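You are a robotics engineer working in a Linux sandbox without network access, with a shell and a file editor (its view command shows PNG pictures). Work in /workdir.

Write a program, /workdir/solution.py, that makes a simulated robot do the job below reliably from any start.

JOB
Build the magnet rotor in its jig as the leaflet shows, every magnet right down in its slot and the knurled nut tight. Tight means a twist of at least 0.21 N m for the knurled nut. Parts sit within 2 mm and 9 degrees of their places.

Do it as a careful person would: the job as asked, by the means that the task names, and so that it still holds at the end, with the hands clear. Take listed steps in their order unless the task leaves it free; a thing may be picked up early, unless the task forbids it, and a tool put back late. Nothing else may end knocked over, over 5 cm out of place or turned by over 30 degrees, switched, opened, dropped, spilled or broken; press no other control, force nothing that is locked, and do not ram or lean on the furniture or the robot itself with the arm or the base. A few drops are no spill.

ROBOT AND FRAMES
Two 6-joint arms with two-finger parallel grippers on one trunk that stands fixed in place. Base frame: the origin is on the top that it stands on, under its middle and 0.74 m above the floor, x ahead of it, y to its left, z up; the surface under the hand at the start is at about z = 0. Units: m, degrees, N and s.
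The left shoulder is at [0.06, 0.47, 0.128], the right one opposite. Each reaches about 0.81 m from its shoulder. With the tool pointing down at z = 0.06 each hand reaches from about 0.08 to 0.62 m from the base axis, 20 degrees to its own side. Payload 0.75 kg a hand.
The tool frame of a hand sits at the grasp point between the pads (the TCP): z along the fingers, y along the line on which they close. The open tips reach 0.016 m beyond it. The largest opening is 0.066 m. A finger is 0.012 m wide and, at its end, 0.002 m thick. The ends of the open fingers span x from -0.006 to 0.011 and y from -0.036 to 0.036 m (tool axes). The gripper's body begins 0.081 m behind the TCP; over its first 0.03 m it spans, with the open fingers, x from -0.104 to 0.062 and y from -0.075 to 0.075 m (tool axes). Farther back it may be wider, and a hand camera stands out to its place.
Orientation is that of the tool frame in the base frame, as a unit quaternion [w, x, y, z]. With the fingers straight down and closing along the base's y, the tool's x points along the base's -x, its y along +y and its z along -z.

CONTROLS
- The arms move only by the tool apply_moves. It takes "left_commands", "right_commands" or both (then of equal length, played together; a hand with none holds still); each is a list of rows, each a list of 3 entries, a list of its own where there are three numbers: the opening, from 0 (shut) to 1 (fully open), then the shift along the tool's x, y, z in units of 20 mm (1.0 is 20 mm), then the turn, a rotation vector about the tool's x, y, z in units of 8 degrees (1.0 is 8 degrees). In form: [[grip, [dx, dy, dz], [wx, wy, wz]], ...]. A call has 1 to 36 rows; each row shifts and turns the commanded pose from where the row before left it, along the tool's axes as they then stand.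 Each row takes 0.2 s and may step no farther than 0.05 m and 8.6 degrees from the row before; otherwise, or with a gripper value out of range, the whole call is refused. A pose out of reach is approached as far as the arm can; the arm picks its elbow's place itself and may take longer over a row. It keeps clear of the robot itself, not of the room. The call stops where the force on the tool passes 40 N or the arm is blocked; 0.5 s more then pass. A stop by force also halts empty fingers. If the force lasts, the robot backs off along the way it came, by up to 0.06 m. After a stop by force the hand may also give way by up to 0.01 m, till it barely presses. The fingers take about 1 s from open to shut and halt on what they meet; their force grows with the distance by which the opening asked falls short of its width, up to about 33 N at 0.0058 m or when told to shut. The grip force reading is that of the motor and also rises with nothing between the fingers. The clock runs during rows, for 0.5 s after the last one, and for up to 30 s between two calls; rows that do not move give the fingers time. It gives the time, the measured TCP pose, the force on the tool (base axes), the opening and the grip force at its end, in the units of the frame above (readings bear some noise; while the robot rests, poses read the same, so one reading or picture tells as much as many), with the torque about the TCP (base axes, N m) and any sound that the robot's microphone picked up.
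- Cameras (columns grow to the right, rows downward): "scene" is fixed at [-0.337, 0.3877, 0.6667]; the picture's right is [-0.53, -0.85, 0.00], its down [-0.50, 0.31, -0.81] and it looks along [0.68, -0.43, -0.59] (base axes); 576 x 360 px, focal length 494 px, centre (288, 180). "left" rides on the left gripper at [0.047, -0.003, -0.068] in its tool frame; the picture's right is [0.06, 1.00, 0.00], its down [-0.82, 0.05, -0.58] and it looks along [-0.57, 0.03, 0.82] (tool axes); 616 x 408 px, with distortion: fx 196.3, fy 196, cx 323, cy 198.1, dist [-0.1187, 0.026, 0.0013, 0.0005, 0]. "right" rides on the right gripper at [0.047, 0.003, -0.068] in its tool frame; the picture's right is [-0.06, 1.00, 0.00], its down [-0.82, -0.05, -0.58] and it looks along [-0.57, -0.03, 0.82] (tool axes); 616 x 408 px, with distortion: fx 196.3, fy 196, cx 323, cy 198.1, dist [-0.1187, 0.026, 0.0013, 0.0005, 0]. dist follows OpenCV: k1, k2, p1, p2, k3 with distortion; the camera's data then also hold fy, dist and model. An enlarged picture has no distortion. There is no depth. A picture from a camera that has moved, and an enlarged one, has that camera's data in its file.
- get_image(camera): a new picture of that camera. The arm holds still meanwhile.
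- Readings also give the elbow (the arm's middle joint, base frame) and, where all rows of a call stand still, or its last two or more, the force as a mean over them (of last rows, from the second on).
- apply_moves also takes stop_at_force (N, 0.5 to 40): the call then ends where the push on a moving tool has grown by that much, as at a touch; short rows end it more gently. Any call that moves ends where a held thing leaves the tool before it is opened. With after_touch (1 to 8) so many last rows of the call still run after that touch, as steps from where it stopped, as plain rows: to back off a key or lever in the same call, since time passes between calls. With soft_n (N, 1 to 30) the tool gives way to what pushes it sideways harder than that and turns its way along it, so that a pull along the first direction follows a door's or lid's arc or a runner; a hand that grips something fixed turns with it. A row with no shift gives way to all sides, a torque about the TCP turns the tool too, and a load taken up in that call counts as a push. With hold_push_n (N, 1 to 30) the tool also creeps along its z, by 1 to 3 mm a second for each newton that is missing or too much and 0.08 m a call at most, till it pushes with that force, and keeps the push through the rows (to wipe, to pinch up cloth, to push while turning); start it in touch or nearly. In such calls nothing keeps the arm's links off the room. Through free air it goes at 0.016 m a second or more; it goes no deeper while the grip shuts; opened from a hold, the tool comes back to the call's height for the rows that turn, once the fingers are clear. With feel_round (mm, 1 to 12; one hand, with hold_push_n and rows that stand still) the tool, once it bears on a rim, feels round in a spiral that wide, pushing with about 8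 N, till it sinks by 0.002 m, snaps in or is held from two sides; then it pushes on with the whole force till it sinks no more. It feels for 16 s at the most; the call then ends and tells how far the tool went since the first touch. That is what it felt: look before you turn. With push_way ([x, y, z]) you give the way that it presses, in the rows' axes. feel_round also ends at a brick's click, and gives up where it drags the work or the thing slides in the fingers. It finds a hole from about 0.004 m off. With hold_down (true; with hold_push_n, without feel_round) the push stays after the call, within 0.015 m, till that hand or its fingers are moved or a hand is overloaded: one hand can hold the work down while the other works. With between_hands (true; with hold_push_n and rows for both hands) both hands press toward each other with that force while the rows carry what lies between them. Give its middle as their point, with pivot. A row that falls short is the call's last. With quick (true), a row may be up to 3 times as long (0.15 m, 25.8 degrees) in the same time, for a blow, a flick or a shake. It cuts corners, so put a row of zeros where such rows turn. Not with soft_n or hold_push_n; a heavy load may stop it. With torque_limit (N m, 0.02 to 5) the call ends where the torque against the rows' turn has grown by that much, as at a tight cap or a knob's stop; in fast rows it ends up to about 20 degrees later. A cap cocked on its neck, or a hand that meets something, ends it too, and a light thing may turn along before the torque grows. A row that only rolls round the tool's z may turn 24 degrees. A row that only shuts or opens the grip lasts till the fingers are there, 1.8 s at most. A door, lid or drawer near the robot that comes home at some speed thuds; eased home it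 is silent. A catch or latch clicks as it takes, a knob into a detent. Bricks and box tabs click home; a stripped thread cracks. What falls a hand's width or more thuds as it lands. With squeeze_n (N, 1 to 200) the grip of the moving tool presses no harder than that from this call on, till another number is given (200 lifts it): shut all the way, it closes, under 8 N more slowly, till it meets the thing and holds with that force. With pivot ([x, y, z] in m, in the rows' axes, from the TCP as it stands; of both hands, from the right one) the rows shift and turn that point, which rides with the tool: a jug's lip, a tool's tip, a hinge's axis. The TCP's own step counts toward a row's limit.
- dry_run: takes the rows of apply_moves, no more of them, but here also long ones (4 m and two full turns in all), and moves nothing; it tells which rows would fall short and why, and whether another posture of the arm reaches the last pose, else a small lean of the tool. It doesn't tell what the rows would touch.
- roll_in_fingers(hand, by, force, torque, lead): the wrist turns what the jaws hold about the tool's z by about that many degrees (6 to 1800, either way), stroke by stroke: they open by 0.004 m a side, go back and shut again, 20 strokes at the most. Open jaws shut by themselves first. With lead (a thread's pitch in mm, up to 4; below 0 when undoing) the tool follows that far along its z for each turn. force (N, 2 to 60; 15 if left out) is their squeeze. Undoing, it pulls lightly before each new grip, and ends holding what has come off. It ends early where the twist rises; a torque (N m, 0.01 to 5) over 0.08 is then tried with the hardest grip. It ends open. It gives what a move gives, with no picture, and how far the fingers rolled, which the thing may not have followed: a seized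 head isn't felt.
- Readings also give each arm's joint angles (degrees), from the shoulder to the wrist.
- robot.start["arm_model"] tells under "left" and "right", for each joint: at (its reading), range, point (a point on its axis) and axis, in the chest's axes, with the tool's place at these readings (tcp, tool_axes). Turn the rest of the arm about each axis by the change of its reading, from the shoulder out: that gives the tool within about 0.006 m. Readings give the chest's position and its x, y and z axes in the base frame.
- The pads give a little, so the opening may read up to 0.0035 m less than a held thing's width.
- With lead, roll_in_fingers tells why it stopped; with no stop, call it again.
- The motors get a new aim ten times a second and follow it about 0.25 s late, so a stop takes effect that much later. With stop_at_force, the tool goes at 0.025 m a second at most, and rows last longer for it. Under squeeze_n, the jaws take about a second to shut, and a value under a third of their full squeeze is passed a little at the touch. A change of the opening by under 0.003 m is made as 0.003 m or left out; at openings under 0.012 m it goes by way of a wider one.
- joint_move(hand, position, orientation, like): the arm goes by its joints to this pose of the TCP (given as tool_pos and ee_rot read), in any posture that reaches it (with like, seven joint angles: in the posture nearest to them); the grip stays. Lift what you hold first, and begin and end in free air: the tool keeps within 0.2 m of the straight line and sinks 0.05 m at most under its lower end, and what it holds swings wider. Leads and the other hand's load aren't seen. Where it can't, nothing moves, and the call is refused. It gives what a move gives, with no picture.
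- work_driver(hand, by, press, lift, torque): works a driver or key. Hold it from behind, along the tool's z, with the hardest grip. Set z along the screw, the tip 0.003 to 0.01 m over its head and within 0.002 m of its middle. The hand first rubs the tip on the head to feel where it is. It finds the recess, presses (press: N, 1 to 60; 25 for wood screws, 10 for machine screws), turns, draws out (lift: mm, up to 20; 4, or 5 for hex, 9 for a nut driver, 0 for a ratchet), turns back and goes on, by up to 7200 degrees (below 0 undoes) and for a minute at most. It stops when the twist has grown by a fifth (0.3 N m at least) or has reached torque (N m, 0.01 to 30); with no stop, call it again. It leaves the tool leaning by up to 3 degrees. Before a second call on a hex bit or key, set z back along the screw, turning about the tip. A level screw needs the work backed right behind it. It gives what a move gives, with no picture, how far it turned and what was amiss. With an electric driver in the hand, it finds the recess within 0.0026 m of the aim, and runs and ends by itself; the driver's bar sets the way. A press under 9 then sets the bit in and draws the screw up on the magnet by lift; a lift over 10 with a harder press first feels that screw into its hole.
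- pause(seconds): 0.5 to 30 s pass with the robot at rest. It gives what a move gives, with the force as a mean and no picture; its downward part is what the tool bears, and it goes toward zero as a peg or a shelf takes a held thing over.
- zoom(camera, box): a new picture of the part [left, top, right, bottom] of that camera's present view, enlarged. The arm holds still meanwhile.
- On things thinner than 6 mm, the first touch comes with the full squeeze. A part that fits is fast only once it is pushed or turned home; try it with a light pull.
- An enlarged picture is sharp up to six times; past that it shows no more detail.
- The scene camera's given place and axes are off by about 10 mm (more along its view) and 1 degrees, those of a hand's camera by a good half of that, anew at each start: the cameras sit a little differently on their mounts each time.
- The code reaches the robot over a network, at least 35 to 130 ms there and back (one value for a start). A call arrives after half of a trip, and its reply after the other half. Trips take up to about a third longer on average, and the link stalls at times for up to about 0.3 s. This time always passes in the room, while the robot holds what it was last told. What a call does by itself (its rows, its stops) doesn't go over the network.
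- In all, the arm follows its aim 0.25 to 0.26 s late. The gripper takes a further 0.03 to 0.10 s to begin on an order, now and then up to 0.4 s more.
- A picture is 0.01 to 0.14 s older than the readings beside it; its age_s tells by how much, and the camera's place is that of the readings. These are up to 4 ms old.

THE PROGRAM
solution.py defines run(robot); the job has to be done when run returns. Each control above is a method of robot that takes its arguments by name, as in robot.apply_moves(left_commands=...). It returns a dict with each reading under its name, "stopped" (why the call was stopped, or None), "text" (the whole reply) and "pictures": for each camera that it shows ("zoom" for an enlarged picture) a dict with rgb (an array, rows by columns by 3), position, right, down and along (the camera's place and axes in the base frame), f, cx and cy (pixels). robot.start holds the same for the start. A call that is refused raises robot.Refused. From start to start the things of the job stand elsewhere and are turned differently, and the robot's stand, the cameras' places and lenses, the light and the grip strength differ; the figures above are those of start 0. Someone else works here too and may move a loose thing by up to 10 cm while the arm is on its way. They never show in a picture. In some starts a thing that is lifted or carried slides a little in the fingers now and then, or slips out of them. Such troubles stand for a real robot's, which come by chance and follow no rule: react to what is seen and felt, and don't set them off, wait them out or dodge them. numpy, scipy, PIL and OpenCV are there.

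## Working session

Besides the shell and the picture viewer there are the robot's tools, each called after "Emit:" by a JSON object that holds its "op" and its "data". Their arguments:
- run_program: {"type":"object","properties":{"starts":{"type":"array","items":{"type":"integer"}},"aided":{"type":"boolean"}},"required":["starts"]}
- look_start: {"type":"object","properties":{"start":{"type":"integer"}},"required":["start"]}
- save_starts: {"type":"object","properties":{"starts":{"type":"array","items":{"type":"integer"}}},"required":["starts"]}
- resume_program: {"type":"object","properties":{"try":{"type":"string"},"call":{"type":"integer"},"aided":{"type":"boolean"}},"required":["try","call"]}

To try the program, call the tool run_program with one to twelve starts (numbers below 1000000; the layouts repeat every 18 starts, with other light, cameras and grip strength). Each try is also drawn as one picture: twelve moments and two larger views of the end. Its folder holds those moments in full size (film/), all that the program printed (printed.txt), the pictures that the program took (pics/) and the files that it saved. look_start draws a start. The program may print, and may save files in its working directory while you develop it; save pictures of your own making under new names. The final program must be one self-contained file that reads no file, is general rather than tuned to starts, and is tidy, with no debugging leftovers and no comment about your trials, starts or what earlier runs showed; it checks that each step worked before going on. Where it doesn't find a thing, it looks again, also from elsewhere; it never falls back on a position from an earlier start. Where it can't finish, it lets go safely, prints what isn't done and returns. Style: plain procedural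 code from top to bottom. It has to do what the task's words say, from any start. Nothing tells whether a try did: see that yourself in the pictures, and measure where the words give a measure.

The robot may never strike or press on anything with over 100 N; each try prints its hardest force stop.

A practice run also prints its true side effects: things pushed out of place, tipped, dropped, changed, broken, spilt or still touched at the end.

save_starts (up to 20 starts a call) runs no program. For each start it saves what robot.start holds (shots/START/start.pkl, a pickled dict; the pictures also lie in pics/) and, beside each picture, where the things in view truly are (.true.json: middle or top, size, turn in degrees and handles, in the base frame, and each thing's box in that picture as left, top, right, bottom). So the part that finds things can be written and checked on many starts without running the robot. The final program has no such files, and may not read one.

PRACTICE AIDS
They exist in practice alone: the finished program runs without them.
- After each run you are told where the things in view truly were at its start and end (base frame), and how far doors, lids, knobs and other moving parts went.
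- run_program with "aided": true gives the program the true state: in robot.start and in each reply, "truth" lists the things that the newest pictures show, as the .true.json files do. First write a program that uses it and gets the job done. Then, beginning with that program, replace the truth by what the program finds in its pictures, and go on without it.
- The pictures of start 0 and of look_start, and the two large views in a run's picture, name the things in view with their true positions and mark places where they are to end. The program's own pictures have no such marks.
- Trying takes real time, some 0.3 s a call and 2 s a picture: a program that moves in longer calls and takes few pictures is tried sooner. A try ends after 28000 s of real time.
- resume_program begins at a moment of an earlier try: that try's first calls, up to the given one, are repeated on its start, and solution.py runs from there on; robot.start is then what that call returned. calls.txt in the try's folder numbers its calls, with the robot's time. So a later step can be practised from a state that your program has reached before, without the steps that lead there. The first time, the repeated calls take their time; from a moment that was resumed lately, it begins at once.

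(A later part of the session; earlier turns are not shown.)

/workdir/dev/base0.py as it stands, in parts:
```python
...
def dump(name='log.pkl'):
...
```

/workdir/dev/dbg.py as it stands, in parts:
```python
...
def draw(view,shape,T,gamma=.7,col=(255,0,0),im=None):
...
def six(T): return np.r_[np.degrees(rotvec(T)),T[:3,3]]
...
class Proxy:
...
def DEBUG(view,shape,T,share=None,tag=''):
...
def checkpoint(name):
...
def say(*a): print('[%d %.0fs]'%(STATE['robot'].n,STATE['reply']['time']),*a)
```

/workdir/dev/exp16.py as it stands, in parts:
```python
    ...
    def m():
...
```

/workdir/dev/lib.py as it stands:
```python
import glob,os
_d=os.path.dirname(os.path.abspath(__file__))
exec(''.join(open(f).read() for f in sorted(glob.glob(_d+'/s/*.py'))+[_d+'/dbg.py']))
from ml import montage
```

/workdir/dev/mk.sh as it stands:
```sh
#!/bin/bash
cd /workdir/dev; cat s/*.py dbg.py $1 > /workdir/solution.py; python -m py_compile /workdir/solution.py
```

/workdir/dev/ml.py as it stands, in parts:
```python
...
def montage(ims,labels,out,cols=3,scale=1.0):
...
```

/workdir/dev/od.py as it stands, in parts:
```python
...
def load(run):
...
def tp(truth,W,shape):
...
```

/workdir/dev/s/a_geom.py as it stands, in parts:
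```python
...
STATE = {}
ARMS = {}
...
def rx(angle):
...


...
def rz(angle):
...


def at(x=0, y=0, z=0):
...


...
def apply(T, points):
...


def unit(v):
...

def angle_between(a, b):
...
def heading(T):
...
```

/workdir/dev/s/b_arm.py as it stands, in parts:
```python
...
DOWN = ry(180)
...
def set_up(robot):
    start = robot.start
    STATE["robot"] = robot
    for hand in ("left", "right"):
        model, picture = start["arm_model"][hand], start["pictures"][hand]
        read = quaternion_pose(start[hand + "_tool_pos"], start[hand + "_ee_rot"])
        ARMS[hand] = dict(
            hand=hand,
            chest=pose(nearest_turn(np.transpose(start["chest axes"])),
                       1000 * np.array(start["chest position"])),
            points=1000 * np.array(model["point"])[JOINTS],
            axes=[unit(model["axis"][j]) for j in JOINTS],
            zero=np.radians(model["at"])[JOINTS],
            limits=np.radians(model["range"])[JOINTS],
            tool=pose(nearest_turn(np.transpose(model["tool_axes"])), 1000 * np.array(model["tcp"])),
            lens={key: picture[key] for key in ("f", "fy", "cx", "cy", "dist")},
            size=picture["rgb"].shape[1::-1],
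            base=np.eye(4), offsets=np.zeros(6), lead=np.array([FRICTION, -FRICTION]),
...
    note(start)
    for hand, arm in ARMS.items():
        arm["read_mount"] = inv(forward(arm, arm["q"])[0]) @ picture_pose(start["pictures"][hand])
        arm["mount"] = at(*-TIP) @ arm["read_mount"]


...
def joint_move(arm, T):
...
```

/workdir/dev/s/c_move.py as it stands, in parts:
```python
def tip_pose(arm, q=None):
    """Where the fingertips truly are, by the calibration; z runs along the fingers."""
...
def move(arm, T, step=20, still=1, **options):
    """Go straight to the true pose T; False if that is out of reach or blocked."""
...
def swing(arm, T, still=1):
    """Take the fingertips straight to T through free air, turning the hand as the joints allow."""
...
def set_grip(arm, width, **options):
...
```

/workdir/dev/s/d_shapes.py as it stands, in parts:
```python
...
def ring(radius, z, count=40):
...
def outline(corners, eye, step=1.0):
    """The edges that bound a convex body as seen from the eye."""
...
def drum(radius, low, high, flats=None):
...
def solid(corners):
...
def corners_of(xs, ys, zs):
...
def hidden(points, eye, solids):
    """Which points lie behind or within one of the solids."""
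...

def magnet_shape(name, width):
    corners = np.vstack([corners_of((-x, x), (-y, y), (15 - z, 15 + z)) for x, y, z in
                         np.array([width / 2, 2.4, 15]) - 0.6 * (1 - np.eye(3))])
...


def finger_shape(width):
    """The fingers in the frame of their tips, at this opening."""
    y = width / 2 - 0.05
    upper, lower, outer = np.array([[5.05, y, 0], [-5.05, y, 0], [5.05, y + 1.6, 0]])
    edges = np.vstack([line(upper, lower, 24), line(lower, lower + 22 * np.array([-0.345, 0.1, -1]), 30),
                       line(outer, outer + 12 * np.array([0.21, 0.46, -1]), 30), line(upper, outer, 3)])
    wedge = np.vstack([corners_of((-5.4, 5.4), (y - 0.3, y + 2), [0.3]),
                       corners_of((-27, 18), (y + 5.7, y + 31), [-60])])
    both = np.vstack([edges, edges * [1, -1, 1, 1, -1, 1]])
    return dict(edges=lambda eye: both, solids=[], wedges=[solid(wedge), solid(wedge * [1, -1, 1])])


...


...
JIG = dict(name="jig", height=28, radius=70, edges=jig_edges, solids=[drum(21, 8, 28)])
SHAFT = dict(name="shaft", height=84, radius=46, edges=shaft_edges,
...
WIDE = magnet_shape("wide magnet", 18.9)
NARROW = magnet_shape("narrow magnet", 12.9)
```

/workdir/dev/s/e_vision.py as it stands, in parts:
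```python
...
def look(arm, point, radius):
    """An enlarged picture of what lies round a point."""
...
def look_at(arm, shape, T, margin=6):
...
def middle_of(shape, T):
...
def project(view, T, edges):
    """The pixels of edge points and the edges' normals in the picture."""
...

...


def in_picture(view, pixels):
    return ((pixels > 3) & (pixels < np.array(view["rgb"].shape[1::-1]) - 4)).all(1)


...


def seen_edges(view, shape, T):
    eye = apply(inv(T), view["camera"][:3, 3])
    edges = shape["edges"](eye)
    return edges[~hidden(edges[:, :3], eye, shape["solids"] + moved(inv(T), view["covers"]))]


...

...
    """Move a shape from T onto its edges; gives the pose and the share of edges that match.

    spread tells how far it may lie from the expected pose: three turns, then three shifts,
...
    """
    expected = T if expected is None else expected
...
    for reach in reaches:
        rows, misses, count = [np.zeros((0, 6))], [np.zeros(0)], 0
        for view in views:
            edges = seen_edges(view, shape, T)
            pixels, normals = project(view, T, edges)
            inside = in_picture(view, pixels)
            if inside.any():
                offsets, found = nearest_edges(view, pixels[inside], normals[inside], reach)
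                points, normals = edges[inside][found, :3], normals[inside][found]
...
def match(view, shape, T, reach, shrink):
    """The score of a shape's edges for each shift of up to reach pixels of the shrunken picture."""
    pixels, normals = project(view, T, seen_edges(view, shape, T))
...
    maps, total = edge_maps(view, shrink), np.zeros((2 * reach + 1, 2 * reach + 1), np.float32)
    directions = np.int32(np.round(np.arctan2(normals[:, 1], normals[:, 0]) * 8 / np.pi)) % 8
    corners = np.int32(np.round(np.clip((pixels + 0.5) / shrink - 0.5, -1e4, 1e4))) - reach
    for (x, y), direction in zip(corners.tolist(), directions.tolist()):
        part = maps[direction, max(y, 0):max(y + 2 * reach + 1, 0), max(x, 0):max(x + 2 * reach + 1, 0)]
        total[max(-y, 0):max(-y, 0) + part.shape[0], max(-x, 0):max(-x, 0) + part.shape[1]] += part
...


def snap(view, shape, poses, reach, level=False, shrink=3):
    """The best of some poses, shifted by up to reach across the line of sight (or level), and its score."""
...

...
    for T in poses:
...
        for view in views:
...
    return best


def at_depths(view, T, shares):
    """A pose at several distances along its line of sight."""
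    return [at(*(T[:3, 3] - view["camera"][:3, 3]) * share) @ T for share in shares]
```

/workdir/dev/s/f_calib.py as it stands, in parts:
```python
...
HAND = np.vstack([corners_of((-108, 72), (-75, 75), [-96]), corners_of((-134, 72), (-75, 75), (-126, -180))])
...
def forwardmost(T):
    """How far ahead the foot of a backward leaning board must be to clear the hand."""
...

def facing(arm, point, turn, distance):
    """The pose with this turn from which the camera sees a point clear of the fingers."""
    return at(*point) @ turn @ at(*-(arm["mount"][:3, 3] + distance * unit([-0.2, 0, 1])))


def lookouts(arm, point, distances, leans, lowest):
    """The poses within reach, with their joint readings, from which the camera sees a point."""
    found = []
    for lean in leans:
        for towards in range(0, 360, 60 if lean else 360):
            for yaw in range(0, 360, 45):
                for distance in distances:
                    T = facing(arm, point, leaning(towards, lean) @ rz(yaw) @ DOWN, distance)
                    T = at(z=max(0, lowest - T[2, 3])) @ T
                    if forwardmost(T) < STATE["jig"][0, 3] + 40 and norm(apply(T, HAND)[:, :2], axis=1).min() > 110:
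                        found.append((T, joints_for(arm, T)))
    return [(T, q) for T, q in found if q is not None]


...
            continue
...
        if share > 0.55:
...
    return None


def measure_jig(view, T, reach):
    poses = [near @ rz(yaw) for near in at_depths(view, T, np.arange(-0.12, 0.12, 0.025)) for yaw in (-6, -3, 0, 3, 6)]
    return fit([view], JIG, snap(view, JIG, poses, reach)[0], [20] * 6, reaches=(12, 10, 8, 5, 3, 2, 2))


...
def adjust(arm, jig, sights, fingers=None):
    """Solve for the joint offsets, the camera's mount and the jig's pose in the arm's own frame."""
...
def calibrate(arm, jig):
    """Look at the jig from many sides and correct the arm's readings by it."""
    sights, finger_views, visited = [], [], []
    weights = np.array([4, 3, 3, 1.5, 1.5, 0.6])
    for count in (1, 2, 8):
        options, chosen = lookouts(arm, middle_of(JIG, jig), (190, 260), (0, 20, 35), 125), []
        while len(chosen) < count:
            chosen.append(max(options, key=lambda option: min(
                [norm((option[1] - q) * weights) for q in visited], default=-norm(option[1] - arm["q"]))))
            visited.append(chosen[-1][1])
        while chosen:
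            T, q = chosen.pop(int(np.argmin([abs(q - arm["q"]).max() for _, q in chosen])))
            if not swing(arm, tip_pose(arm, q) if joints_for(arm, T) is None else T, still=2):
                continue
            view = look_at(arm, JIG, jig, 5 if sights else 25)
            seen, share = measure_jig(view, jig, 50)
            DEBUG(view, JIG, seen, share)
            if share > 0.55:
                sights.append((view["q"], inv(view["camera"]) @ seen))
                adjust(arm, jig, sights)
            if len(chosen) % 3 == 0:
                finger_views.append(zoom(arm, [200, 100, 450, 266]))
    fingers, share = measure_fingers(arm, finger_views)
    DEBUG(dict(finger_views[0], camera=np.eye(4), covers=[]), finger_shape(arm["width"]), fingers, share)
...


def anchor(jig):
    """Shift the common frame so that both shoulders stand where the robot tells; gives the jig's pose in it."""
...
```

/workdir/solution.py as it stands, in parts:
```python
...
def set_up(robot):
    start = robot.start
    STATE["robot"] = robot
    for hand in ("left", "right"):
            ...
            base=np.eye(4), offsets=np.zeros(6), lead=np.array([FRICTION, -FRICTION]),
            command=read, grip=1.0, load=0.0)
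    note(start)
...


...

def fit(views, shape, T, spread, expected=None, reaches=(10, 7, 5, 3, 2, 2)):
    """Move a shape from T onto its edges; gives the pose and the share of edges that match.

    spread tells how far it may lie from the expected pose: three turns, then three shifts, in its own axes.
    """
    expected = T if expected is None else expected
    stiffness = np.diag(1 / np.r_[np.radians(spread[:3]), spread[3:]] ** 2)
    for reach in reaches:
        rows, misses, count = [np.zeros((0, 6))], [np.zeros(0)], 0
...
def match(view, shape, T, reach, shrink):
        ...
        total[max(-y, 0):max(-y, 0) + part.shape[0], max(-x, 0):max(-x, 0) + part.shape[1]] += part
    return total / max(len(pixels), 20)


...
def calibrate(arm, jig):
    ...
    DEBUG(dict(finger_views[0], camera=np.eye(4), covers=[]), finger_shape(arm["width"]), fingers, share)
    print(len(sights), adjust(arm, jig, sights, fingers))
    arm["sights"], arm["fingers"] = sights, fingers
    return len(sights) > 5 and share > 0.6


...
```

```bash
cd /workdir/dev
python - <<'E'
p='s/e_vision.py';s=open(p).read()
s=s.replace('''def in_picture(view, pixels):''','''def pixels_of(view, points):
    rays = apply(inv(view["camera"]), points)
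    return rays[:, :2] / np.maximum(rays[:, 2:], 1) * view["f"] + view["middle"]


def in_picture(view, pixels):''')
s=s.replace('''def seen_edges(view, shape, T):''','''def in_sight(view, points):
    return in_picture(view, pixels_of(view, points)) & ~hidden(points, view["camera"][:3, 3], view["covers"])


def seen_edges(view, shape, T):''')
s=s.replace('''def fit(views, shape, T, spread, expected=None, reaches=(10, 7, 5, 3, 2, 2)):
    """Move a shape from T onto its edges; gives the pose and the share of edges that match.

    spread tells how far it may lie from the expected pose: three turns, then three shifts, in its own axes.
    """
    expected = T if expected is None else expected
    stiffness = np.diag(1 / np.r_[np.radians(spread[:3]), spread[3:]] ** 2)
''','''def fit(views, shape, T, spread, expected=None, frame=None, reaches=(10, 7, 5, 3, 2, 2)):
    """Move a shape from T onto its edges; gives the pose and the share of edges that match.

    spread tells how far it may lie from the expected pose: three turns, then three shifts,
    in the axes of frame or else in its own.
    """
    expected = T if expected is None else expected
    own = np.eye(4) if frame is None else inv(frame) @ expected
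    change = np.kron(np.eye(2), own[:3, :3])
    change[3:, :3] = np.cross(own[:3, 3], own[:3, :3].T).T
    stiffness = change.T @ np.diag(1 / np.r_[np.radians(spread[:3]), spread[3:]] ** 2) @ change
''')
s=s.replace('''    pixels, normals = project(view, T, seen_edges(view, shape, T))
    maps, total =''','''    pixels, normals = project(view, T, seen_edges(view, shape, T))
    count = len(seen_edges(dict(view, covers=[]), shape, T))
    maps, total =''')
s=s.replace("return total / max(len(pixels), 20)","return total / max(len(pixels), 0.6 * count, 20)")
s=s.replace('''def at_depths(''','''def search(views, shape, poses, shifts, shrink=3):
    """The pose and shift that match several pictures best, and the score."""
    best = poses[0], -1
    for T in poses:
        middle, total = middle_of(shape, T)[None], 0
        for view in views:
            steps = np.int32(np.round((pixels_of(view, middle + shifts) - pixels_of(view, middle)) / shrink))
            reach = int(abs(steps).max())
            total += match(view, shape, T, reach, shrink)[steps[:, 1] + reach, steps[:, 0] + reach] / len(views)
        if total.max() > best[1]:
            best = at(*shifts[total.argmax()]) @ T, total.max()
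    return best


def at_depths(''')
open(p,'w').write(s)

p='s/d_shapes.py';s=open(p).read()
s=s[:s.index('def magnet_shape')]+'''def magnet_shape(name, width):
    corners = np.vstack([corners_of((-x, x), (-y, y), (15 - z, 15 + z)) for x, y, z in
                         np.array([width / 2, 2.4, 15]) - 0.6 * (1 - np.eye(3))])
    return dict(name=name, height=30, radius=20, edges=lambda eye: outline(corners, eye, 0.8),
                solids=[solid(corners)], period=180, two_ended=True, colour="dark",
                inside=corners_of((-3, 0, 3), [0], (17, 21, 25)), rests=[(0, 19)], fallen=[(90, 2.4), (90, 17)],
                grip_height=24, grips=[(yaw, (4.8, width)[yaw % 180 > 0], 0) for yaw in range(0, 360, 90)])


'''+s[s.index('def finger_shape'):s.index('JIG = dict')]+'''def round_grips(width):
    return [(yaw, width, 0) for yaw in range(0, 360, 15)]


# A part's frame lies in the middle of its lower end as it is built in. rests and fallen list how it may lie,
# as a tilt and the height of its middle. A grip is a turn about its axis, the width there and a cost.
JIG = dict(name="jig", height=28, radius=70, edges=jig_edges, solids=[drum(21, 8, 28)])
SHAFT = dict(name="shaft", height=84, radius=46, edges=shaft_edges,
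             solids=[drum(7.03, 0, 20, 9.1), drum(11, 20, 26.55), drum(6.9, 26, 64.2, 10.67), drum(4.7, 64, 83)],
             period=180, two_ended=False, colour=None, rests=[(0, 42)], fallen=[(96, 9.4)], grip_height=45,
             grips=[(yaw, (10.7, 13.8)[yaw % 180 > 0], 4 * (yaw % 180 > 0)) for yaw in range(0, 360, 30)])
PLATE = dict(name="plate", height=4, radius=31, edges=plate_edges, solids=[],
             period=0, two_ended=True, colour="brass", inside=ring(20, 2, 12)[:, :3],
             rests=[(0, 18), (0, 2)], fallen=[(15, 10), (30, 16)], grip_height=2, grips=round_grips(58))
CORE = dict(name="core", height=30, radius=34, edges=core_edges, solids=[drum(29, 0, 30)],
            period=180, two_ended=True, colour=None, rests=[(0, 15)], fallen=[(90, 29)],
            grip_height=22, grips=round_grips(58))
NUT = dict(name="nut", height=16, radius=18, edges=nut_edges, solids=[drum(14.7, 6.6, 15.4), drum(9.9, 0.4, 7)],
           period=0, two_ended=False, colour="dark", inside=ring(10, 11, 12)[:, :3],
           rests=[(0, 8), (180, 8), (90, 15), (25, 11), (45, 12), (155, 13)], fallen=[(65, 13), (130, 16)],
           grip_height=11, grips=round_grips(29.6))
WIDE = magnet_shape("wide magnet", 18.9)
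NARROW = magnet_shape("narrow magnet", 12.9)

'''
open(p,'w').write(s)

p='s/f_calib.py';s=open(p).read()
s=s[:s.index('def find_jig')]+'''def find_jig(arm):
    """The jig's pose, looked for from several places; None if it isn't seen."""
    for x, y in ((240, 75), (200, 0), (200, 170), (300, 120)):
        if not swing(arm, facing(arm, [x, y, 0], rz(-90) @ DOWN, 290), still=2):
            continue
        view = look(arm, [x, y, 0], 130)
        T, _ = snap(view, JIG, [at(x, y) @ rz(yaw) for yaw in range(0, 180, 5)], 130, level=True)
        view = look_at(arm, JIG, measure_jig(view, T, 25)[0], 15)
        T, share = max((measure_jig(view, T @ rz(yaw), 30) for yaw in (0, 180)), key=lambda found: found[1])
        DEBUG(view, JIG, T, share)
        if share > 0.55:
            return at(*T[:2, 3]) @ rz(heading(T))
    return None


'''+s[s.index('def measure_jig'):]
s=s.replace('''    print(len(sights), adjust(arm, jig, sights, fingers))
    arm["sights"], arm["fingers"] = sights, fingers
    return len(sights) > 5 and share > 0.6''','''    miss = adjust(arm, jig, sights, fingers if share > 0.5 else None)
    say("calibrated", len(sights), "%.2f %.2f" % (share, miss))
    return len(sights) > 5 and share > 0.5 and miss < 3''')
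open(p,'w').write(s)
E
cat > s/g_find.py <<'E'

# ---------------------------------------------------------------- finding the parts

CARRY = 135
PARK = {"left": at(170, 390, 200) @ rz(-90) @ DOWN, "right": at(170, -390, 200) @ rz(90) @ DOWN}


def rise(arm, height=CARRY):
    """Lift the hand straight up, drawing it in where it would run out of reach."""
    here = tip_pose(arm)
    inward = unit((apply(arm["chest"], arm["points"][0]) - here[:3, 3]) * [1, 1, 0])
    if here[2, 3] < height - 5:
        any(move(arm, at(*inward * by) @ at(z=height - here[2, 3]) @ here, still=0) for by in (0, 15, 40))
    if arm["halted"] and tip_pose(arm)[2, 3] > CARRY - 30:
        joint_move(arm, arm["command"])


def travel(arm, T):
    """Go to T over all that stands on the table."""
    rise(arm)
    if not swing(arm, at(z=max(0, CARRY - T[2, 3])) @ T, still=1 + (T[2, 3] >= CARRY)):
        return False
    return T[2, 3] >= CARRY or move(arm, T, still=2)


def park(arm):
    if norm(tip_pose(arm)[:3, 3] - PARK[arm["hand"]][:3, 3]) > 40:
        travel(arm, PARK[arm["hand"]])


def other(arm):
    return ARMS["left" if arm["hand"] == "right" else "right"]


def visit(arm, point, distance, leans):
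    """Go to the nearest lookout on a point, with the first of these leans that is in reach."""
    for lean in leans:
        options = lookouts(arm, point, [distance], [lean], CARRY)
        if options:
            return travel(arm, min(options, key=lambda option: abs(option[1] - arm["q"]).max()
                                   + max(0, abs(option[1][5]) - 2))[0])
    return False


def mark_table(views):
    """Mark the pixels that have the table's hue, which is the commonest one."""
    logs = [np.log(cv2.GaussianBlur(np.float32(view["rgb"]), (0, 0), 1.5) + 8) for view in views]
    hues = [log - log.mean(2, keepdims=True) for log in logs]
    table = np.median(np.vstack([hue[::8, ::8].reshape(-1, 3) for hue in hues]), 0)
    for view, hue in zip(views, hues):
        view["table"] = hue @ table > 0.6 * table @ table


def survey():
    """Picture the whole work area from above with both hand cameras, from other places each time."""
    views, aside = [], (0, -40, 40)[STATE["surveys"] % 3]
    for hand, rows in (("right", (-260, -100)), ("left", (60, 220, 380, 520))):
        arm = ARMS[hand]
        park(other(arm))
        rise(arm)
        set_grip(arm, 66)
        for i, y in enumerate(rows):
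            for x in (90, 250, 410)[::(-1) ** i]:
                point = [x + aside / 2, y + aside, 0]
                if norm((point - apply(arm["chest"], arm["points"][0]))[:2]) > 120:
                    if visit(arm, point, 320, (0, 15, 30, 45)):
                        views.append(look(arm, point, 120))
                        DEBUG(views[-1], None, None, tag="survey")
    mark_table(views)
    STATE.update(views=views, surveys=STATE["surveys"] + 1, candidates={})


def rest_poses(shape, rests, step):
    return [at(z=z) @ rz(yaw) @ rx(tilt) @ at(z=-shape["height"] / 2) for tilt, z in rests
            for yaw in np.arange(0, 360 if tilt % 180 else max(shape["period"], 1), step)]


def has_colour(view, shape, T):
    if shape["colour"] is None:
        return True
    pixels = pixels_of(view, apply(T, shape["inside"]))
    x, y = np.int32(pixels[in_picture(view, pixels)]).T
    if len(x) < 3:
        return False
    red, green, blue = np.median(view["rgb"][y, x], 0)
    if shape["colour"] == "brass":
        return red > 1.9 * blue
    return green < 0.8 * np.percentile(view["rgb"][::4, ::4, 1], 80) and green < 1.35 * red + 8


def agreed(shape, poses, place):
    """The pose near a place that the survey's pictures agree on best, and its score."""
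    views, best = [view for view in STATE["views"] if in_sight(view, place[None])[0]], (poses[0], -1)
    for rest in poses:
        found = [snap(view, shape, [at(*place[:2]) @ rest], 9, True, 2) for view in views]
        found = sorted(found, key=lambda one: -one[1])[:3]
        score = sum(score for _, score in found) / (len(found) + 0.25)
        if found and score > best[1]:
            best = found[0][0], score
    return best


def candidates(shape, rests):
    """Where the survey shows things of this shape, the likeliest first."""
    poses, hits, found = rest_poses(shape, rests, 30), [], []
    grid = corners_of(range(0, 540, 44), range(-380, 640, 44), [0])
    for view in STATE["views"]:
        busy = cv2.dilate(cv2.blur(np.float32(~view["table"]), (7, 7)), np.ones((61, 61))) > 0.6
        pixels = pixels_of(view, grid + middle_of(shape, poses[0]))
        for place, (x, y) in zip(grid[in_picture(view, pixels)], np.int32(pixels[in_picture(view, pixels)])):
            if busy[y, x]:
                T, score = snap(view, shape, [at(*place) @ rest for rest in poses], 24, True, 2)
                if has_colour(view, shape, T):
                    hits.append((score, middle_of(shape, T)))
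    places = [STATE["jig"][:3, 3]]
    for _, place in sorted(hits, key=lambda hit: -hit[0]):
        if len(places) < 25 and norm((np.array(places) - place)[:, :2], axis=1).min() > 12:
            places.append(place)
            found.append(agreed(shape, rest_poses(shape, rests, 15), place))
    found.sort(key=lambda one: -one[1])
    say("candidates", shape["name"], *["%.2f(%d,%d,%d t%d)" % (s, *middle_of(shape, T), tilt_of(T)) for T, s in found[:7]])
    return [T for T, score in found if score > max(0.25, 0.6 * found[0][1])]


def tilt_of(T):
    return angle_between(T[:3, 2], [0, 0, 1])
E
sed -i 's/command=read, grip=1.0, load=0.0)/command=read, grip=1.0, load=0.0, halted=False, held=0)/' s/b_arm.py
cat > t4.py <<'E'
from od import *
import lib,time,sys
lib.say=lambda *a:print('  ',*a)
for r in sys.argv[1:]:
    views,truth,W=load(r);print(r);mark_table(views);STATE['views']=views
    STATE['jig']=pickle.load(open('/workdir/runs/%s/survey.pkl'%r,'rb'))[2]
    for shape in(SHAFT,CORE,NUT,PLATE,WIDE,NARROW):
        t=time.time();o=candidates(shape,shape['rests']);tr=[middle_of(shape,T) for T in tp(truth,W,shape)]
        print('      %.0fs'%(time.time()-t),['%.0f'%min([norm((middle_of(shape,T)-q)[:2]) for q in tr],default=-1) for T in o])
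E
python t4.py 027_start4 027_start15 027_start6 > o1.txt 2>&1 & python t4.py 027_start7 027_start10 >o2.txt 2>&1; wait; cat o1.txt o2.txt
```

```text
027_start4
   candidates shaft 0.53(334,250,42 t0) 0.24(260,308,42 t0) 0.23(53,259,42 t0) 0.23(130,85,42 t0) 0.23(261,231,42 t0) 0.23(254,-152,42 t0) 0.21(494,-133,42 t0)
      7s ['7']
   candidates core 0.51(45,287,15 t0) 0.31(256,308,15 t0) 0.30(254,225,15 t0) 0.28(249,320,15 t0) 0.20(49,289,15 t0) 0.19(187,50,15 t0) 0.19(443,-37,15 t0)
      7s ['6']
   candidates nut 0.54(139,84,11 t25) 0.41(460,-41,12 t45) 0.37(32,282,12 t45) 0.35(247,-191,12 t45) 0.34(533,175,12 t45) 0.33(498,-64,12 t45) 0.32(238,-107,12 t45)
      33s ['4', '342', '229', '293', '403', '386']
   candidates plate 0.65(254,311,18 t0) 0.60(252,223,18 t0) 0.56(253,224,18 t0) 0.42(249,312,18 t0) 0.34(450,-42,18 t0) 0.34(252,309,18 t0) 0.31(463,-51,2 t0)
      1s ['5', '5', '5', '9']
   candidates wide magnet 0.67(244,-239,19 t0) 0.63(248,-195,19 t0) 0.60(246,-107,19 t0) 0.59(246,-150,19 t0) 0.55(286,330,19 t0) 0.54(185,-195,19 t0) 0.52(289,198,19 t0)
      4s ['5', '7', '4', '5', '441', '55', '312', '56', '59', '59', '137']
   candidates narrow magnet 0.66(186,-193,19 t0) 0.64(180,-240,19 t0) 0.62(184,-106,19 t0) 0.59(183,-150,19 t0) 0.56(286,332,19 t0) 0.54(254,314,19 t0) 0.54(252,223,19 t0)
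      4s ['6', '1', '2', '2', '452', '428', '338', '65', '64', '65', '65']
027_start15
   candidates shaft 0.31(262,269,42 t0) 0.31(203,485,42 t0) 0.30(64,65,42 t0) 0.27(182,484,42 t0) 0.24(247,-152,42 t0) 0.23(247,-159,42 t0) 0.23(244,-111,42 t0)
      7s ['283', '441', '1', '434']
   candidates core 0.43(204,482,15 t0) 0.29(254,362,15 t0) 0.28(257,271,15 t0) 0.20(412,85,15 t0) 0.18(242,-183,15 t0) 0.17(242,-140,15 t0) 0.17(173,-196,15 t0)
      7s ['1', '130', '216']
   candidates nut 0.58(73,145,8 t0) 0.54(423,82,11 t25) 0.52(426,86,12 t45) 0.40(201,482,13 t154) 0.39(284,264,15 t90) 0.36(237,-62,8 t0) 0.33(262,-137,15 t90)
      34s ['0', '355', '358', '360', '243', '265']
   candidates plate 0.68(253,359,18 t0) 0.58(256,271,18 t0) 0.46(432,83,2 t0) 0.41(431,83,2 t0) 0.36(251,359,18 t0) 0.36(257,262,2 t0) 0.26(250,272,2 t0)
      1s ['0', '1', '258', '257']
   candidates wide magnet 0.58(247,-152,19 t0) 0.58(242,-186,19 t0) 0.57(240,-141,19 t0) 0.57(216,485,19 t0) 0.55(241,-186,19 t0) 0.53(245,-63,19 t0) 0.51(288,267,19 t0)
      4s ['16', '22', '23', '546', '23', '15', '328', '9', '16', '76', '70', '75', '542', '82', '222', '12', '235', '428', '499', '202']
   candidates narrow magnet 0.65(182,-188,19 t0) 0.62(188,-198,19 t0) 0.61(185,-109,19 t0) 0.57(185,-65,19 t0) 0.57(186,-154,19 t0) 0.56(185,-66,19 t0) 0.54(246,-65,19 t0)
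      4s ['-1', '-1', '-1', '-1', '-1', '-1', '-1', '-1', '-1', '-1', '-1', '-1', '-1', '-1', '-1', '-1', '-1', '-1', '-1']
027_start6
   candidates shaft 0.40(365,21,42 t0) 0.28(350,-197,42 t0) 0.28(238,446,42 t0) 0.26(243,456,42 t0) 0.26(221,449,42 t0) 0.26(210,162,42 t0) 0.25(259,-196,42 t0)
      6s ['1', '220', '443', '452', '450', '209', '243']
   candidates core 0.54(246,449,15 t0) 0.30(350,308,15 t0) 0.26(351,224,15 t0) 0.19(292,55,15 t0) 0.18(257,267,15 t0) 0.18(347,309,15 t0) 0.16(540,-119,15 t0)
      6s ['1']
   candidates nut 0.49(556,-113,12 t45) 0.41(360,-103,15 t90) 0.41(361,-195,15 t90) 0.40(244,446,13 t154) 0.38(229,442,15 t90) 0.37(206,150,11 t25) 0.36(349,-234,11 t25)
      33s ['435', '298', '382', '290', '284', '14', '415', '73', '152']
   candidates plate 0.63(358,306,2 t0) 0.61(355,313,18 t0) 0.54(355,224,18 t0) 0.36(365,222,2 t0) 0.31(547,-113,18 t0) 0.25(349,317,18 t0) 0.25(336,309,18 t0)
      1s ['7', '2', '0']
   candidates wide magnet 0.64(350,-236,19 t0) 0.63(350,-193,19 t0) 0.59(349,-105,19 t0) 0.54(348,-150,19 t0) 0.53(233,443,19 t0) 0.51(250,-222,19 t0) 0.46(249,-151,19 t0)
      4s ['1', '1', '1', '2', '562', '101', '101', '62', '565', '412', '62', '394', '100']
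   candidates narrow magnet 0.63(253,437,19 t0) 0.61(234,442,19 t0) 0.61(288,-238,19 t0) 0.57(288,-150,19 t0) 0.56(350,-193,19 t0) 0.55(287,-105,19 t0) 0.52(287,-194,19 t0)
      3s ['545', '551', '2', '2', '60', '3', '4', '59', '58', '58', '176', '572', '211', '337']
027_start7
   candidates shaft 0.49(328,121,42 t0) 0.27(289,-152,42 t0) 0.25(301,-247,42 t0) 0.25(292,221,42 t0) 0.24(547,-161,42 t0) 0.23(193,10,42 t0) 0.22(234,-155,42 t0)
      8s ['1']
   candidates core 0.40(353,425,15 t0) 0.28(292,311,15 t0) 0.28(292,221,15 t0) 0.27(292,311,15 t0) 0.20(433,-52,15 t0) 0.19(308,410,15 t0) 0.18(311,429,15 t0)
      8s ['1', '129', '212', '128']
   candidates nut 0.54(203,66,15 t90) 0.54(203,38,15 t90) 0.49(255,204,11 t25) 0.42(162,220,15 t90) 0.41(444,-45,11 t25) 0.39(356,430,11 t25) 0.37(161,178,15 t90)
      38s ['148', '174', '2', '93', '316', '247', '96', '145', '109', '95', '69', '128', '173']
   candidates plate 0.66(303,221,2 t0) 0.65(297,309,18 t0) 0.40(441,-47,18 t0) 0.35(295,313,18 t0) 0.34(441,-47,18 t0) 0.31(303,210,2 t0) 0.26(432,-46,18 t0)
      1s ['7', '1', '305']
   candidates wide magnet 0.60(193,49,19 t0) 0.57(291,-197,19 t0) 0.54(290,-154,19 t0) 0.52(292,-110,19 t0) 0.51(193,-112,19 t0) 0.50(193,69,19 t0) 0.46(190,34,19 t0)
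      4s ['186', '1', '2', '1', '98', '204', '176', '350', '537', '59', '313', '305', '419', '1', '318', '92']
   candidates narrow magnet 0.60(231,-241,19 t0) 0.59(231,-198,19 t0) 0.56(231,-110,19 t0) 0.56(234,-154,19 t0) 0.52(290,-239,19 t0) 0.52(168,222,19 t0) 0.50(357,412,19 t0)
      4s ['1', '1', '1', '3', '58', '338', '537', '38', '60', '179', '59', '58', '335', '274', '292', '367']
027_start10
   candidates shaft 0.33(377,1,42 t0) 0.31(96,97,42 t0) 0.26(350,-202,42 t0) 0.24(255,123,42 t0) 0.23(213,279,42 t0) 0.23(277,-154,42 t0) 0.22(214,173,42 t0)
      6s ['1', '296', '205']
   candidates core 0.42(118,88,15 t0) 0.31(348,305,15 t0) 0.28(347,220,15 t0) 0.25(347,220,15 t0) 0.23(116,89,15 t0) 0.20(344,305,15 t0) 0.19(253,266,15 t0)
      6s ['0', '316', '264', '264']
   candidates nut 0.56(261,124,8 t0) 0.39(355,-189,15 t90) 0.37(117,87,11 t25) 0.35(355,-102,15 t90) 0.35(504,-31,12 t45) 0.33(481,151,12 t45) 0.32(105,67,12 t45)
      31s ['2', '327', '150', '246', '287']
   candidates plate 0.64(355,302,2 t0) 0.64(351,309,18 t0) 0.60(356,221,2 t0) 0.28(348,222,18 t0) 0.24(339,301,18 t0) 0.21(337,209,18 t0) 0.21(336,207,18 t0)
      1s ['7', '1', '4']
   candidates wide magnet 0.64(345,-196,19 t0) 0.64(344,-108,19 t0) 0.63(345,-239,19 t0) 0.58(344,-152,19 t0) 0.46(244,-149,19 t0) 0.45(-20,44,19 t0) 0.45(111,72,19 t0)
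      4s ['1', '1', '2', '0', '100', '396', '296', '217', '60', '101', '352', '286', '305', '292']
   candidates narrow magnet 0.62(283,-152,19 t0) 0.61(285,-196,19 t0) 0.59(284,-107,19 t0) 0.57(345,-112,19 t0) 0.55(344,-154,19 t0) 0.54(344,-195,19 t0) 0.52(282,-239,19 t0)
      4s ['1', '1', '1', '61', '60', '60', '2', '128', '59', '342', '368', '270', '42', '40', '336', '233']
```

```bash
cd /workdir/dev; cat > t5.py <<'E'
from od import *
views,truth,W=load('027_start6');T=tp(truth,W,NUT)[0];m=middle_of(NUT,T);ims=[]
for v in views:
    if in_sight(v,m[None])[0]:
        T2,s=snap(v,NUT,[at(*m[:2])@r for r in rest_poses(NUT,[(90,15)],10)],9,True,2);print(s,six(T2),middle_of(NUT,T2)-m)
        x,y=np.int32(pixels_of(v,m[None])[0]);w=dict(v,rgb=cv2.resize(cv2.getRectSubPix(np.array(v['rgb']),(90,90),(float(x),float(y))),None,fx=4,fy=4,interpolation=cv2.INTER_CUBIC),f=4*v['f'],middle=(v['middle']-[x,y]+45)*4-.5)
        ims.append(draw(w,NUT,T2,.5))
views,truth,W=load('027_start10')
for v in views[:6]:
    if in_sight(v,np.array([[310,-175,14.]]))[0]:
        g=np.mgrid[220:410:.5,-300:-50:.5].reshape(2,-1).T;uv=np.float32(pixels_of(v,np.c_[g,np.full(len(g),14.6)])).reshape(380,500,2)
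        ims.append(cv2.remap(np.array(v['rgb']),uv,None,1))
montage(ims,['']*len(ims),'/workdir/m1.png',3,1)
E
python t5.py
```

```text
0.55036503 [ 83.72 -39.04 -39.04 221.54 165.19  15.00] [ -2.05   1.43   0.00]
0.2871717 [ 83.72 -39.04 -39.04 224.76 162.38  15.00] [  1.18  -1.38   0.00]
0.37799138 [ 83.72 -39.04 -39.04 224.34 164.60  15.00] [  0.76   0.83   0.00]
0.40872878 [ 83.72 -39.04 -39.04 223.58 163.76  15.00] [ -0.00   0.00   0.00]
```

View /workdir/m1.png

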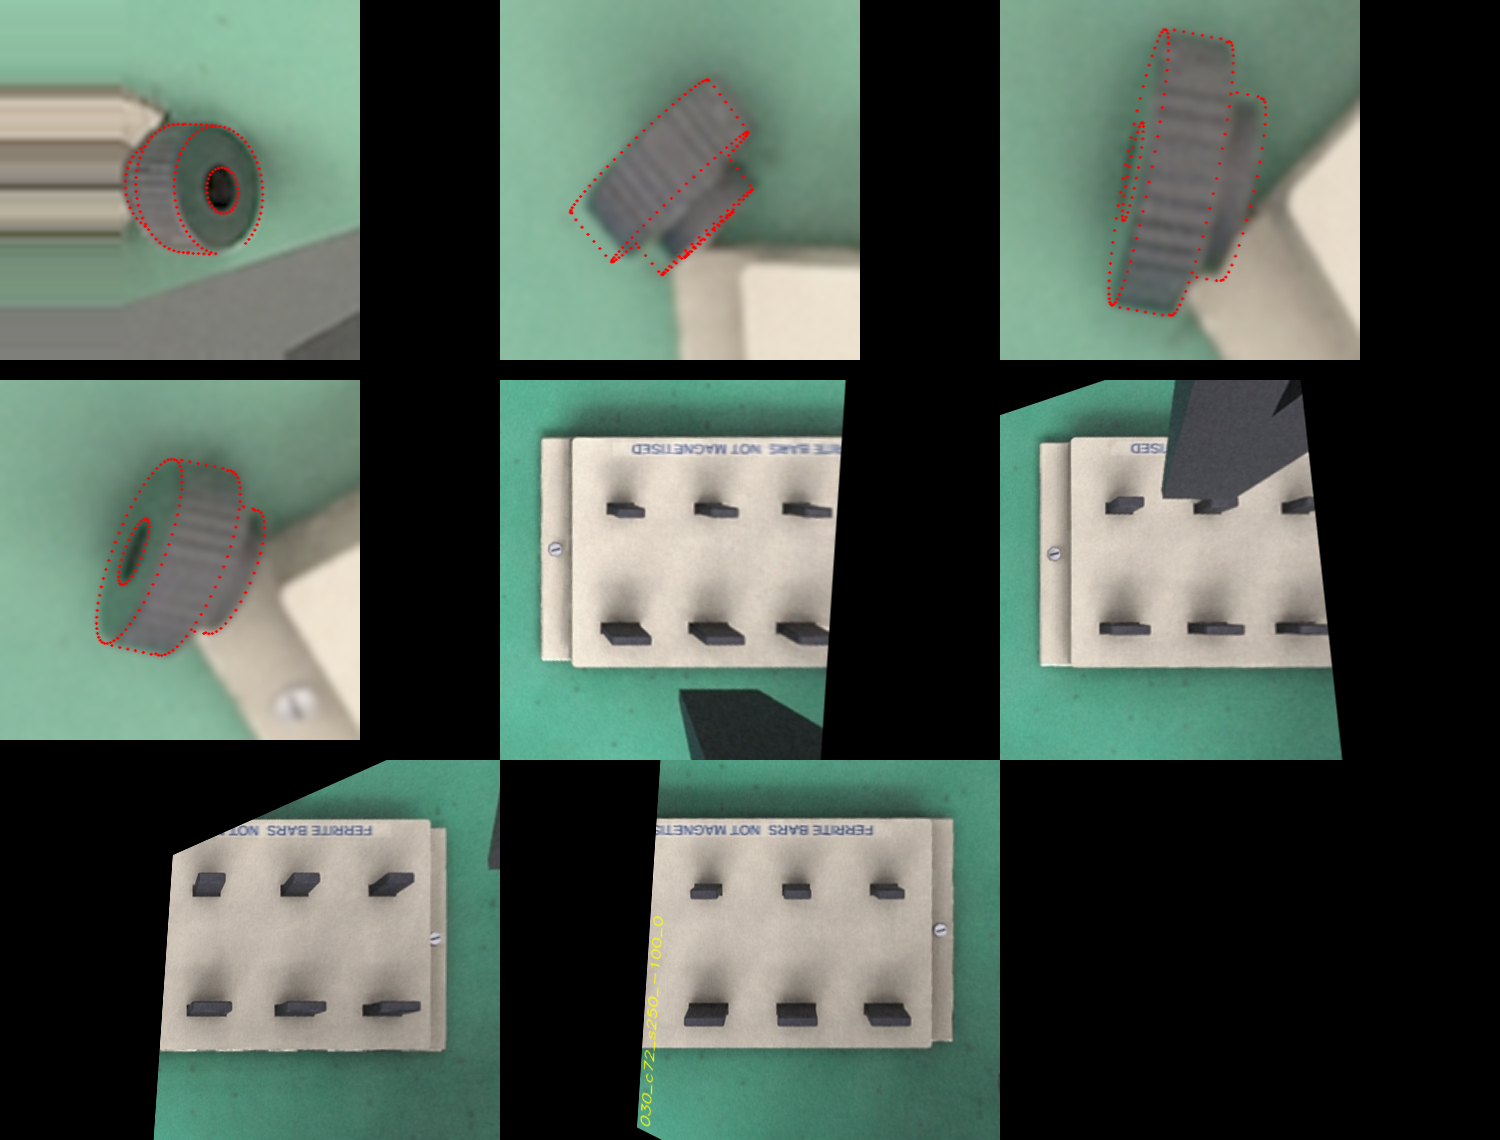

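```bash
cd /workdir/dev; python - <<'E'
p='s/g_find.py';s=open(p).read()
a=s.index('def mark_table');b=s.index('def survey')
s=s[:a]+'''def hues_of(view):
    logs = np.log(cv2.GaussianBlur(np.float32(view["rgb"]), (0, 0), 1.2) + 8)
    return logs - logs.mean(2, keepdims=True)


def mark_colours(view):
    """Mark the pixels that show the table, anything else, brass and dark things."""
    hues, green = hues_of(view), cv2.blur(np.float32(view["rgb"][..., 1]), (3, 3))
    table = hues @ STATE["hue"] > 0.6 * STATE["hue"] @ STATE["hue"]
    light = (cv2.blur(green * table, (151, 151)) + 0.02 * np.median(green)) / (
        cv2.blur(np.float32(table), (151, 151)) + 0.02)
    view.update(table=table, other=~table, brass=hues[..., 0] - hues[..., 2] > 0.6, dark=green < 0.65 * light)
    return view


def share_of(view, colour, points):
    """The share of the points in sight that have this colour."""
    x, y = np.int32(np.round(pixels_of(view, points[in_sight(view, points)]))).T
    return view[colour][y, x].sum() / max(len(x), len(points) / 2)


'''+s[b:]
s=s.replace('''    mark_table(views)
    STATE.update(views=views,''','''    STATE["hue"] = np.median([hues_of(view)[::8, ::8] for view in views], (0, 1, 2))
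    STATE.update(views=[mark_colours(view) for view in views],''')
a=s.index('def has_colour');b=s.index('def tilt_of')
s=s[:a]+'''def likeness(view, shape, poses, reach, shrink):
    """The best of some poses, shifted along the table, scored by edges and colour."""
    T, score = snap(view, shape, poses, reach, True, shrink)
    return T, score * min(1, 0.1 + share_of(view, shape["colour"], apply(T, shape["inside"]))) ** 2


def agreed(views, shape, poses, place):
    """The pose near a place that the pictures agree on best, and its score."""
    best = poses[0], -1
    for rest in poses:
        found = sorted((likeness(view, shape, [at(*place[:2]) @ rest], 10, 2) for view in views),
                       key=lambda one: -one[1])[:2]
        score = sum(score for _, score in found) / (len(found) + 0.2)
        if found and score > best[1]:
            best = found[0][0], score
    return best


def room_round(shape, T):
    """The share of a ring round a part in which the survey shows the bare table."""
    points = ring(shape["inside"][:, 0].max() + 16, 0, 16)[:, :3] + middle_of(shape, T) * [1, 1, 0]
    return max(share_of(view, "table", points) for view in STATE["views"])


def candidates(shape, rests):
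    """Where the survey shows things of this shape, the likeliest first."""
    poses, hits, found = rest_poses(shape, rests, 30), [], []
    grid = corners_of(range(0, 540, 44), range(-380, 640, 44), [0])
    for view in STATE["views"]:
        busy = cv2.dilate(cv2.blur(np.float32(view[shape["colour"]]), (7, 7)), np.ones((61, 61))) > 0.6
        near = grid[in_sight(view, grid + middle_of(shape, poses[0]))]
        for place, (x, y) in zip(near, np.int32(pixels_of(view, near + middle_of(shape, poses[0])))):
            if busy[y, x]:
                hits.append(likeness(view, shape, [at(*place) @ rest for rest in poses], 24, 2))
    places = [STATE["jig"][:3, 3]]
    for T, _ in sorted(hits, key=lambda hit: -hit[1]):
        place = middle_of(shape, T)
        if len(places) < 20 and norm((np.array(places) - place)[:, :2], axis=1).min() > 12:
            places.append(place)
            views = [view for view in STATE["views"] if in_sight(view, apply(T, shape["inside"])).mean() > 0.9]
            T, score = agreed(views, shape, rest_poses(shape, rests, 15), place)
            found.append((T, score * min(1, 0.6 + room_round(shape, T))))
    found.sort(key=lambda one: -one[1])
    say("candidates", shape["name"], *["%.2f(%d,%d,%d t%d)" % (s, *middle_of(shape, T), tilt_of(T)) for T, s in found[:5]])
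    return [T for T, score in found if score > max(0.18, 0.55 * found[0][1])]


'''+s[b:]
open(p,'w').write(s)
p='s/d_shapes.py';s=open(p).read()
s=s.replace('period=180, two_ended=False, colour=None, rests=[(0, 42)]','period=180, two_ended=False, colour="other", inside=np.vstack([ring(3, 83, 6), ring(8, 26, 6)])[:, :3],\n             rests=[(0, 42)]')
s=s.replace('two_ended=True, colour=None, rests=[(0, 15)], fallen=[(90, 29)],','two_ended=True, colour="other", inside=ring(24, 30, 12)[:, :3],\n            rests=[(0, 15)], fallen=[(90, 29)],')
s=s.replace('inside=ring(10, 11, 12)','inside=ring(11.5, 11, 12)')
open(p,'w').write(s)
E
cat > t4.py <<'E'
from od import *
import lib,time,sys
lib.say=lambda *a:print('  ',*a,end=' ')
for r in sys.argv[1:]:
    views,truth,W=load(r);print(r);STATE['hue']=np.median([hues_of(v)[::8,::8] for v in views],(0,1,2));STATE['views']=[mark_colours(v) for v in views]
    STATE['jig']=pickle.load(open('/workdir/runs/%s/survey.pkl'%r,'rb'))[2]
    for shape in(SHAFT,CORE,NUT,PLATE):
        t=time.time();o=candidates(shape,shape['rests']);tr=[middle_of(shape,T) for T in tp(truth,W,shape)]
        print('%.0fs'%(time.time()-t),*['%.0f'%min([norm((middle_of(shape,T)-q)[:2]) for q in tr],default=-1) for T in o])
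E
python t4.py 027_start4 027_start15 027_start6 > o1.txt 2>&1 & python t4.py 027_start7 027_start10 >o2.txt 2>&1; wait; cat o1.txt o2.txt
```

```text
027_start4
   candidates shaft 0.55(334,250,42 t0) 0.24(435,279,42 t0) 0.21(261,303,42 t0) 0.21(494,-133,42 t0) 0.21(485,-134,42 t0) 6s 7
   candidates core 0.50(45,287,15 t0) 0.31(255,309,15 t0) 0.27(250,317,15 t0) 0.26(254,225,15 t0) 0.18(445,-17,15 t0) 6s 6 206
   candidates nut 0.54(139,84,11 t25) 0.33(220,4,11 t25) 0.31(460,-41,12 t45) 0.31(217,100,11 t25) 0.28(225,52,15 t90) 26s 4 111 342 79
   candidates plate 0.67(254,311,18 t0) 0.48(249,312,18 t0) 0.48(250,311,18 t0) 0.45(252,223,18 t0) 0.44(252,223,18 t0) 0s 5 9 8 5 5
027_start15
   candidates shaft 0.37(182,484,42 t0) 0.32(66,66,42 t0) 0.29(161,146,42 t0) 0.28(246,-151,42 t0) 0.26(248,-150,42 t0) 6s 434 0 125 283 284 232 252
   candidates core 0.44(204,482,15 t0) 0.26(254,362,15 t0) 0.25(257,271,15 t0) 0.23(412,85,15 t0) 0.17(173,-196,15 t0) 6s 1 130 216
   candidates nut 0.66(73,145,8 t0) 0.37(122,234,15 t90) 0.34(425,83,12 t45) 0.33(230,99,15 t90) 0.30(162,94,15 t90) 28s 0 102
   candidates plate 0.41(253,359,18 t0) 0.36(256,271,18 t0) 0.34(256,347,2 t0) 0.33(432,83,2 t0) 0.32(431,83,2 t0) 0s 0 1 12 258 257 4 1
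027_start6
   candidates shaft 0.43(365,22,42 t0) 0.27(326,193,42 t0) 0.26(243,456,42 t0) 0.25(259,-196,42 t0) 0.24(351,-198,42 t0) 5s 0 176 451 243 221
   candidates core 0.55(246,449,15 t0) 0.31(350,308,15 t0) 0.28(351,225,15 t0) 0.18(257,267,15 t0) 0.17(-16,-17,15 t0) 6s 1 175
   candidates nut 0.41(205,153,12 t45) 0.36(213,157,11 t25) 0.32(256,100,11 t25) 0.29(258,5,11 t25) 0.28(306,101,15 t90) 26s 13 4 70 159 105 248 323 436 181
   candidates plate 0.48(353,224,18 t0) 0.41(355,313,18 t0) 0.41(355,313,18 t0) 0.37(355,224,18 t0) 0.31(362,221,2 t0) 0s 2 2 1 0 7
027_start7
   candidates shaft 0.52(327,121,42 t0) 0.27(173,286,42 t0) 0.26(301,-247,42 t0) 0.25(547,-161,42 t0) 0.24(247,206,42 t0) 6s 0
   candidates core 0.43(353,425,15 t0) 0.30(292,311,15 t0) 0.29(292,311,15 t0) 0.24(292,221,15 t0) 0.18(195,256,15 t0) 6s 1 129 128 212
   candidates nut 0.49(254,206,11 t25) 0.45(189,-98,15 t90) 0.44(195,35,15 t90) 0.41(161,178,15 t90) 0.41(162,266,15 t90) 28s 1 311 180 96 110 95 93 335 128 365 242 246
   candidates plate 0.56(303,221,2 t0) 0.41(297,309,18 t0) 0.35(304,212,2 t0) 0.29(295,313,18 t0) 0.27(452,-42,2 t0) 0s 7 1 12
027_start10
   candidates shaft 0.41(377,1,42 t0) 0.31(100,90,42 t0) 0.27(224,161,42 t0) 0.26(118,95,42 t0) 0.26(350,-202,42 t0) 5s 1 290 221 275 205 172 197
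   candidates core 0.51(118,88,15 t0) 0.31(348,305,15 t0) 0.26(347,220,15 t0) 0.24(348,221,15 t0) 0.22(346,306,15 t0) 5s 0 316
   candidates nut 0.58(261,124,8 t0) 0.44(239,-155,15 t90) 0.30(254,2,11 t25) 0.29(314,98,8 t0) 0.28(157,463,15 t90) 25s 2 281
   candidates plate 0.41(351,309,18 t0) 0.41(351,309,18 t0) 0.38(352,221,18 t0) 0.19(346,306,18 t0) 0.16(345,219,18 t0) 0s 1 0 0
```

```bash
cd /workdir/dev; python - <<'E'
p='s/g_find.py';s=open(p).read()
s=s.replace('max() + 16, 0, 16)','max() + 25, 0, 16)')
s=s.replace('''def tilt_of(T):''','''def views_round(place, radius):
    """Close pictures of a place from two sides."""
    arm, views = ARMS["left" if place[1] > -20 else "right"], []
    park(other(arm))
    options = lookouts(arm, place, [220], (10, 25, 40), CARRY)

    def cost(option):
        sight = apply(option[0], arm["mount"][:3, 3]) - place
        alike = sum(max(0, 55 - angle_between(sight, view["camera"][:3, 3] - place)) for view in views)
        return abs(angle_between(sight, [0, 0, 1]) - 33) + alike + 6 * abs(option[1] - arm["q"]).max()
    while options and len(views) < 2:
        if travel(arm, options.pop(int(np.argmin([cost(option) for option in options])))[0]):
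            views.append(mark_colours(look(arm, place, radius)))
    return views


def tilt_of(T):''')
open(p,'w').write(s)
p='s/f_calib.py';s=open(p).read()
s=s.replace('''                    if forwardmost(T) < STATE["jig"][0, 3] + 40 and norm(apply(T, HAND)[:, :2], axis=1).min() > 110:
''','''                    if (forwardmost(T) < STATE["jig"][0, 3] + 40 and off_mast(T) > 70
                            and not hidden(np.array([point]), apply(T, arm["mount"][:3, 3]), STATE["built"])[0]):
''')
s=s.replace('''def facing(''','''def off_mast(T):
    """How far the hand keeps from the robot's upright axis."""
    axis = apply(inv(T), corners_of([0], [0], range(0, 500, 20)))
    return norm(axis - np.clip(axis, [-134, -75, -220], [72, 75, -70]), axis=1).min()


def facing(''')
open(p,'w').write(s)
p='s/b_arm.py';s=open(p).read()
s=s.replace('''    STATE["robot"] = robot
''','''    STATE.update(robot=robot, built=[], surveys=0)
''')
open(p,'w').write(s)
E
cat > expb.py <<'E'
def begin(robot):
    set_up(Proxy(robot));L,R=ARMS['left'],ARMS['right'];STATE['truth']=robot.start.get('truth')
    for arm in(R,L):joint_move(arm,PARK[arm['hand']])
    STATE['jig']=find_jig(L)
    for arm in(L,R):
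        calibrate(arm,STATE['jig']);park(arm)
    STATE['jig']=anchor(STATE['jig']);say('jig',six(STATE['jig']))
    checkpoint('cal')
def slim(v):return {k:x for k,x in v.items() if k in('rgb','f','middle','camera','covers','q')}
E
cat > exp18.py <<'E'
def run(robot):
    begin(robot);survey();out=[]
    pickle.dump(([slim(v) for v in STATE['views']],STATE['truth'],STATE['jig']),open('survey.pkl','wb'))
    import builtins;global say;s0=say;say=lambda *a:0
    for shape,n in((SHAFT,3),(CORE,2),(NUT,4),(PLATE,2)):
        for T in candidates(shape,shape['rests'])[:n]:
            out.append((shape['name'],T,[slim(v) for v in views_round(middle_of(shape,T),shape['radius']+18)]))
    p=STATE['jig'][:3,3]+[21,-225,14];out.append(('tray',p,[slim(v) for v in views_round(p,105)]))
    pickle.dump((out,STATE['hue']),open('close.pkl','wb'));s0('done')
E
cat expb.py exp18.py > e.py; ./mk.sh e.py
```

```text
(no output)
```

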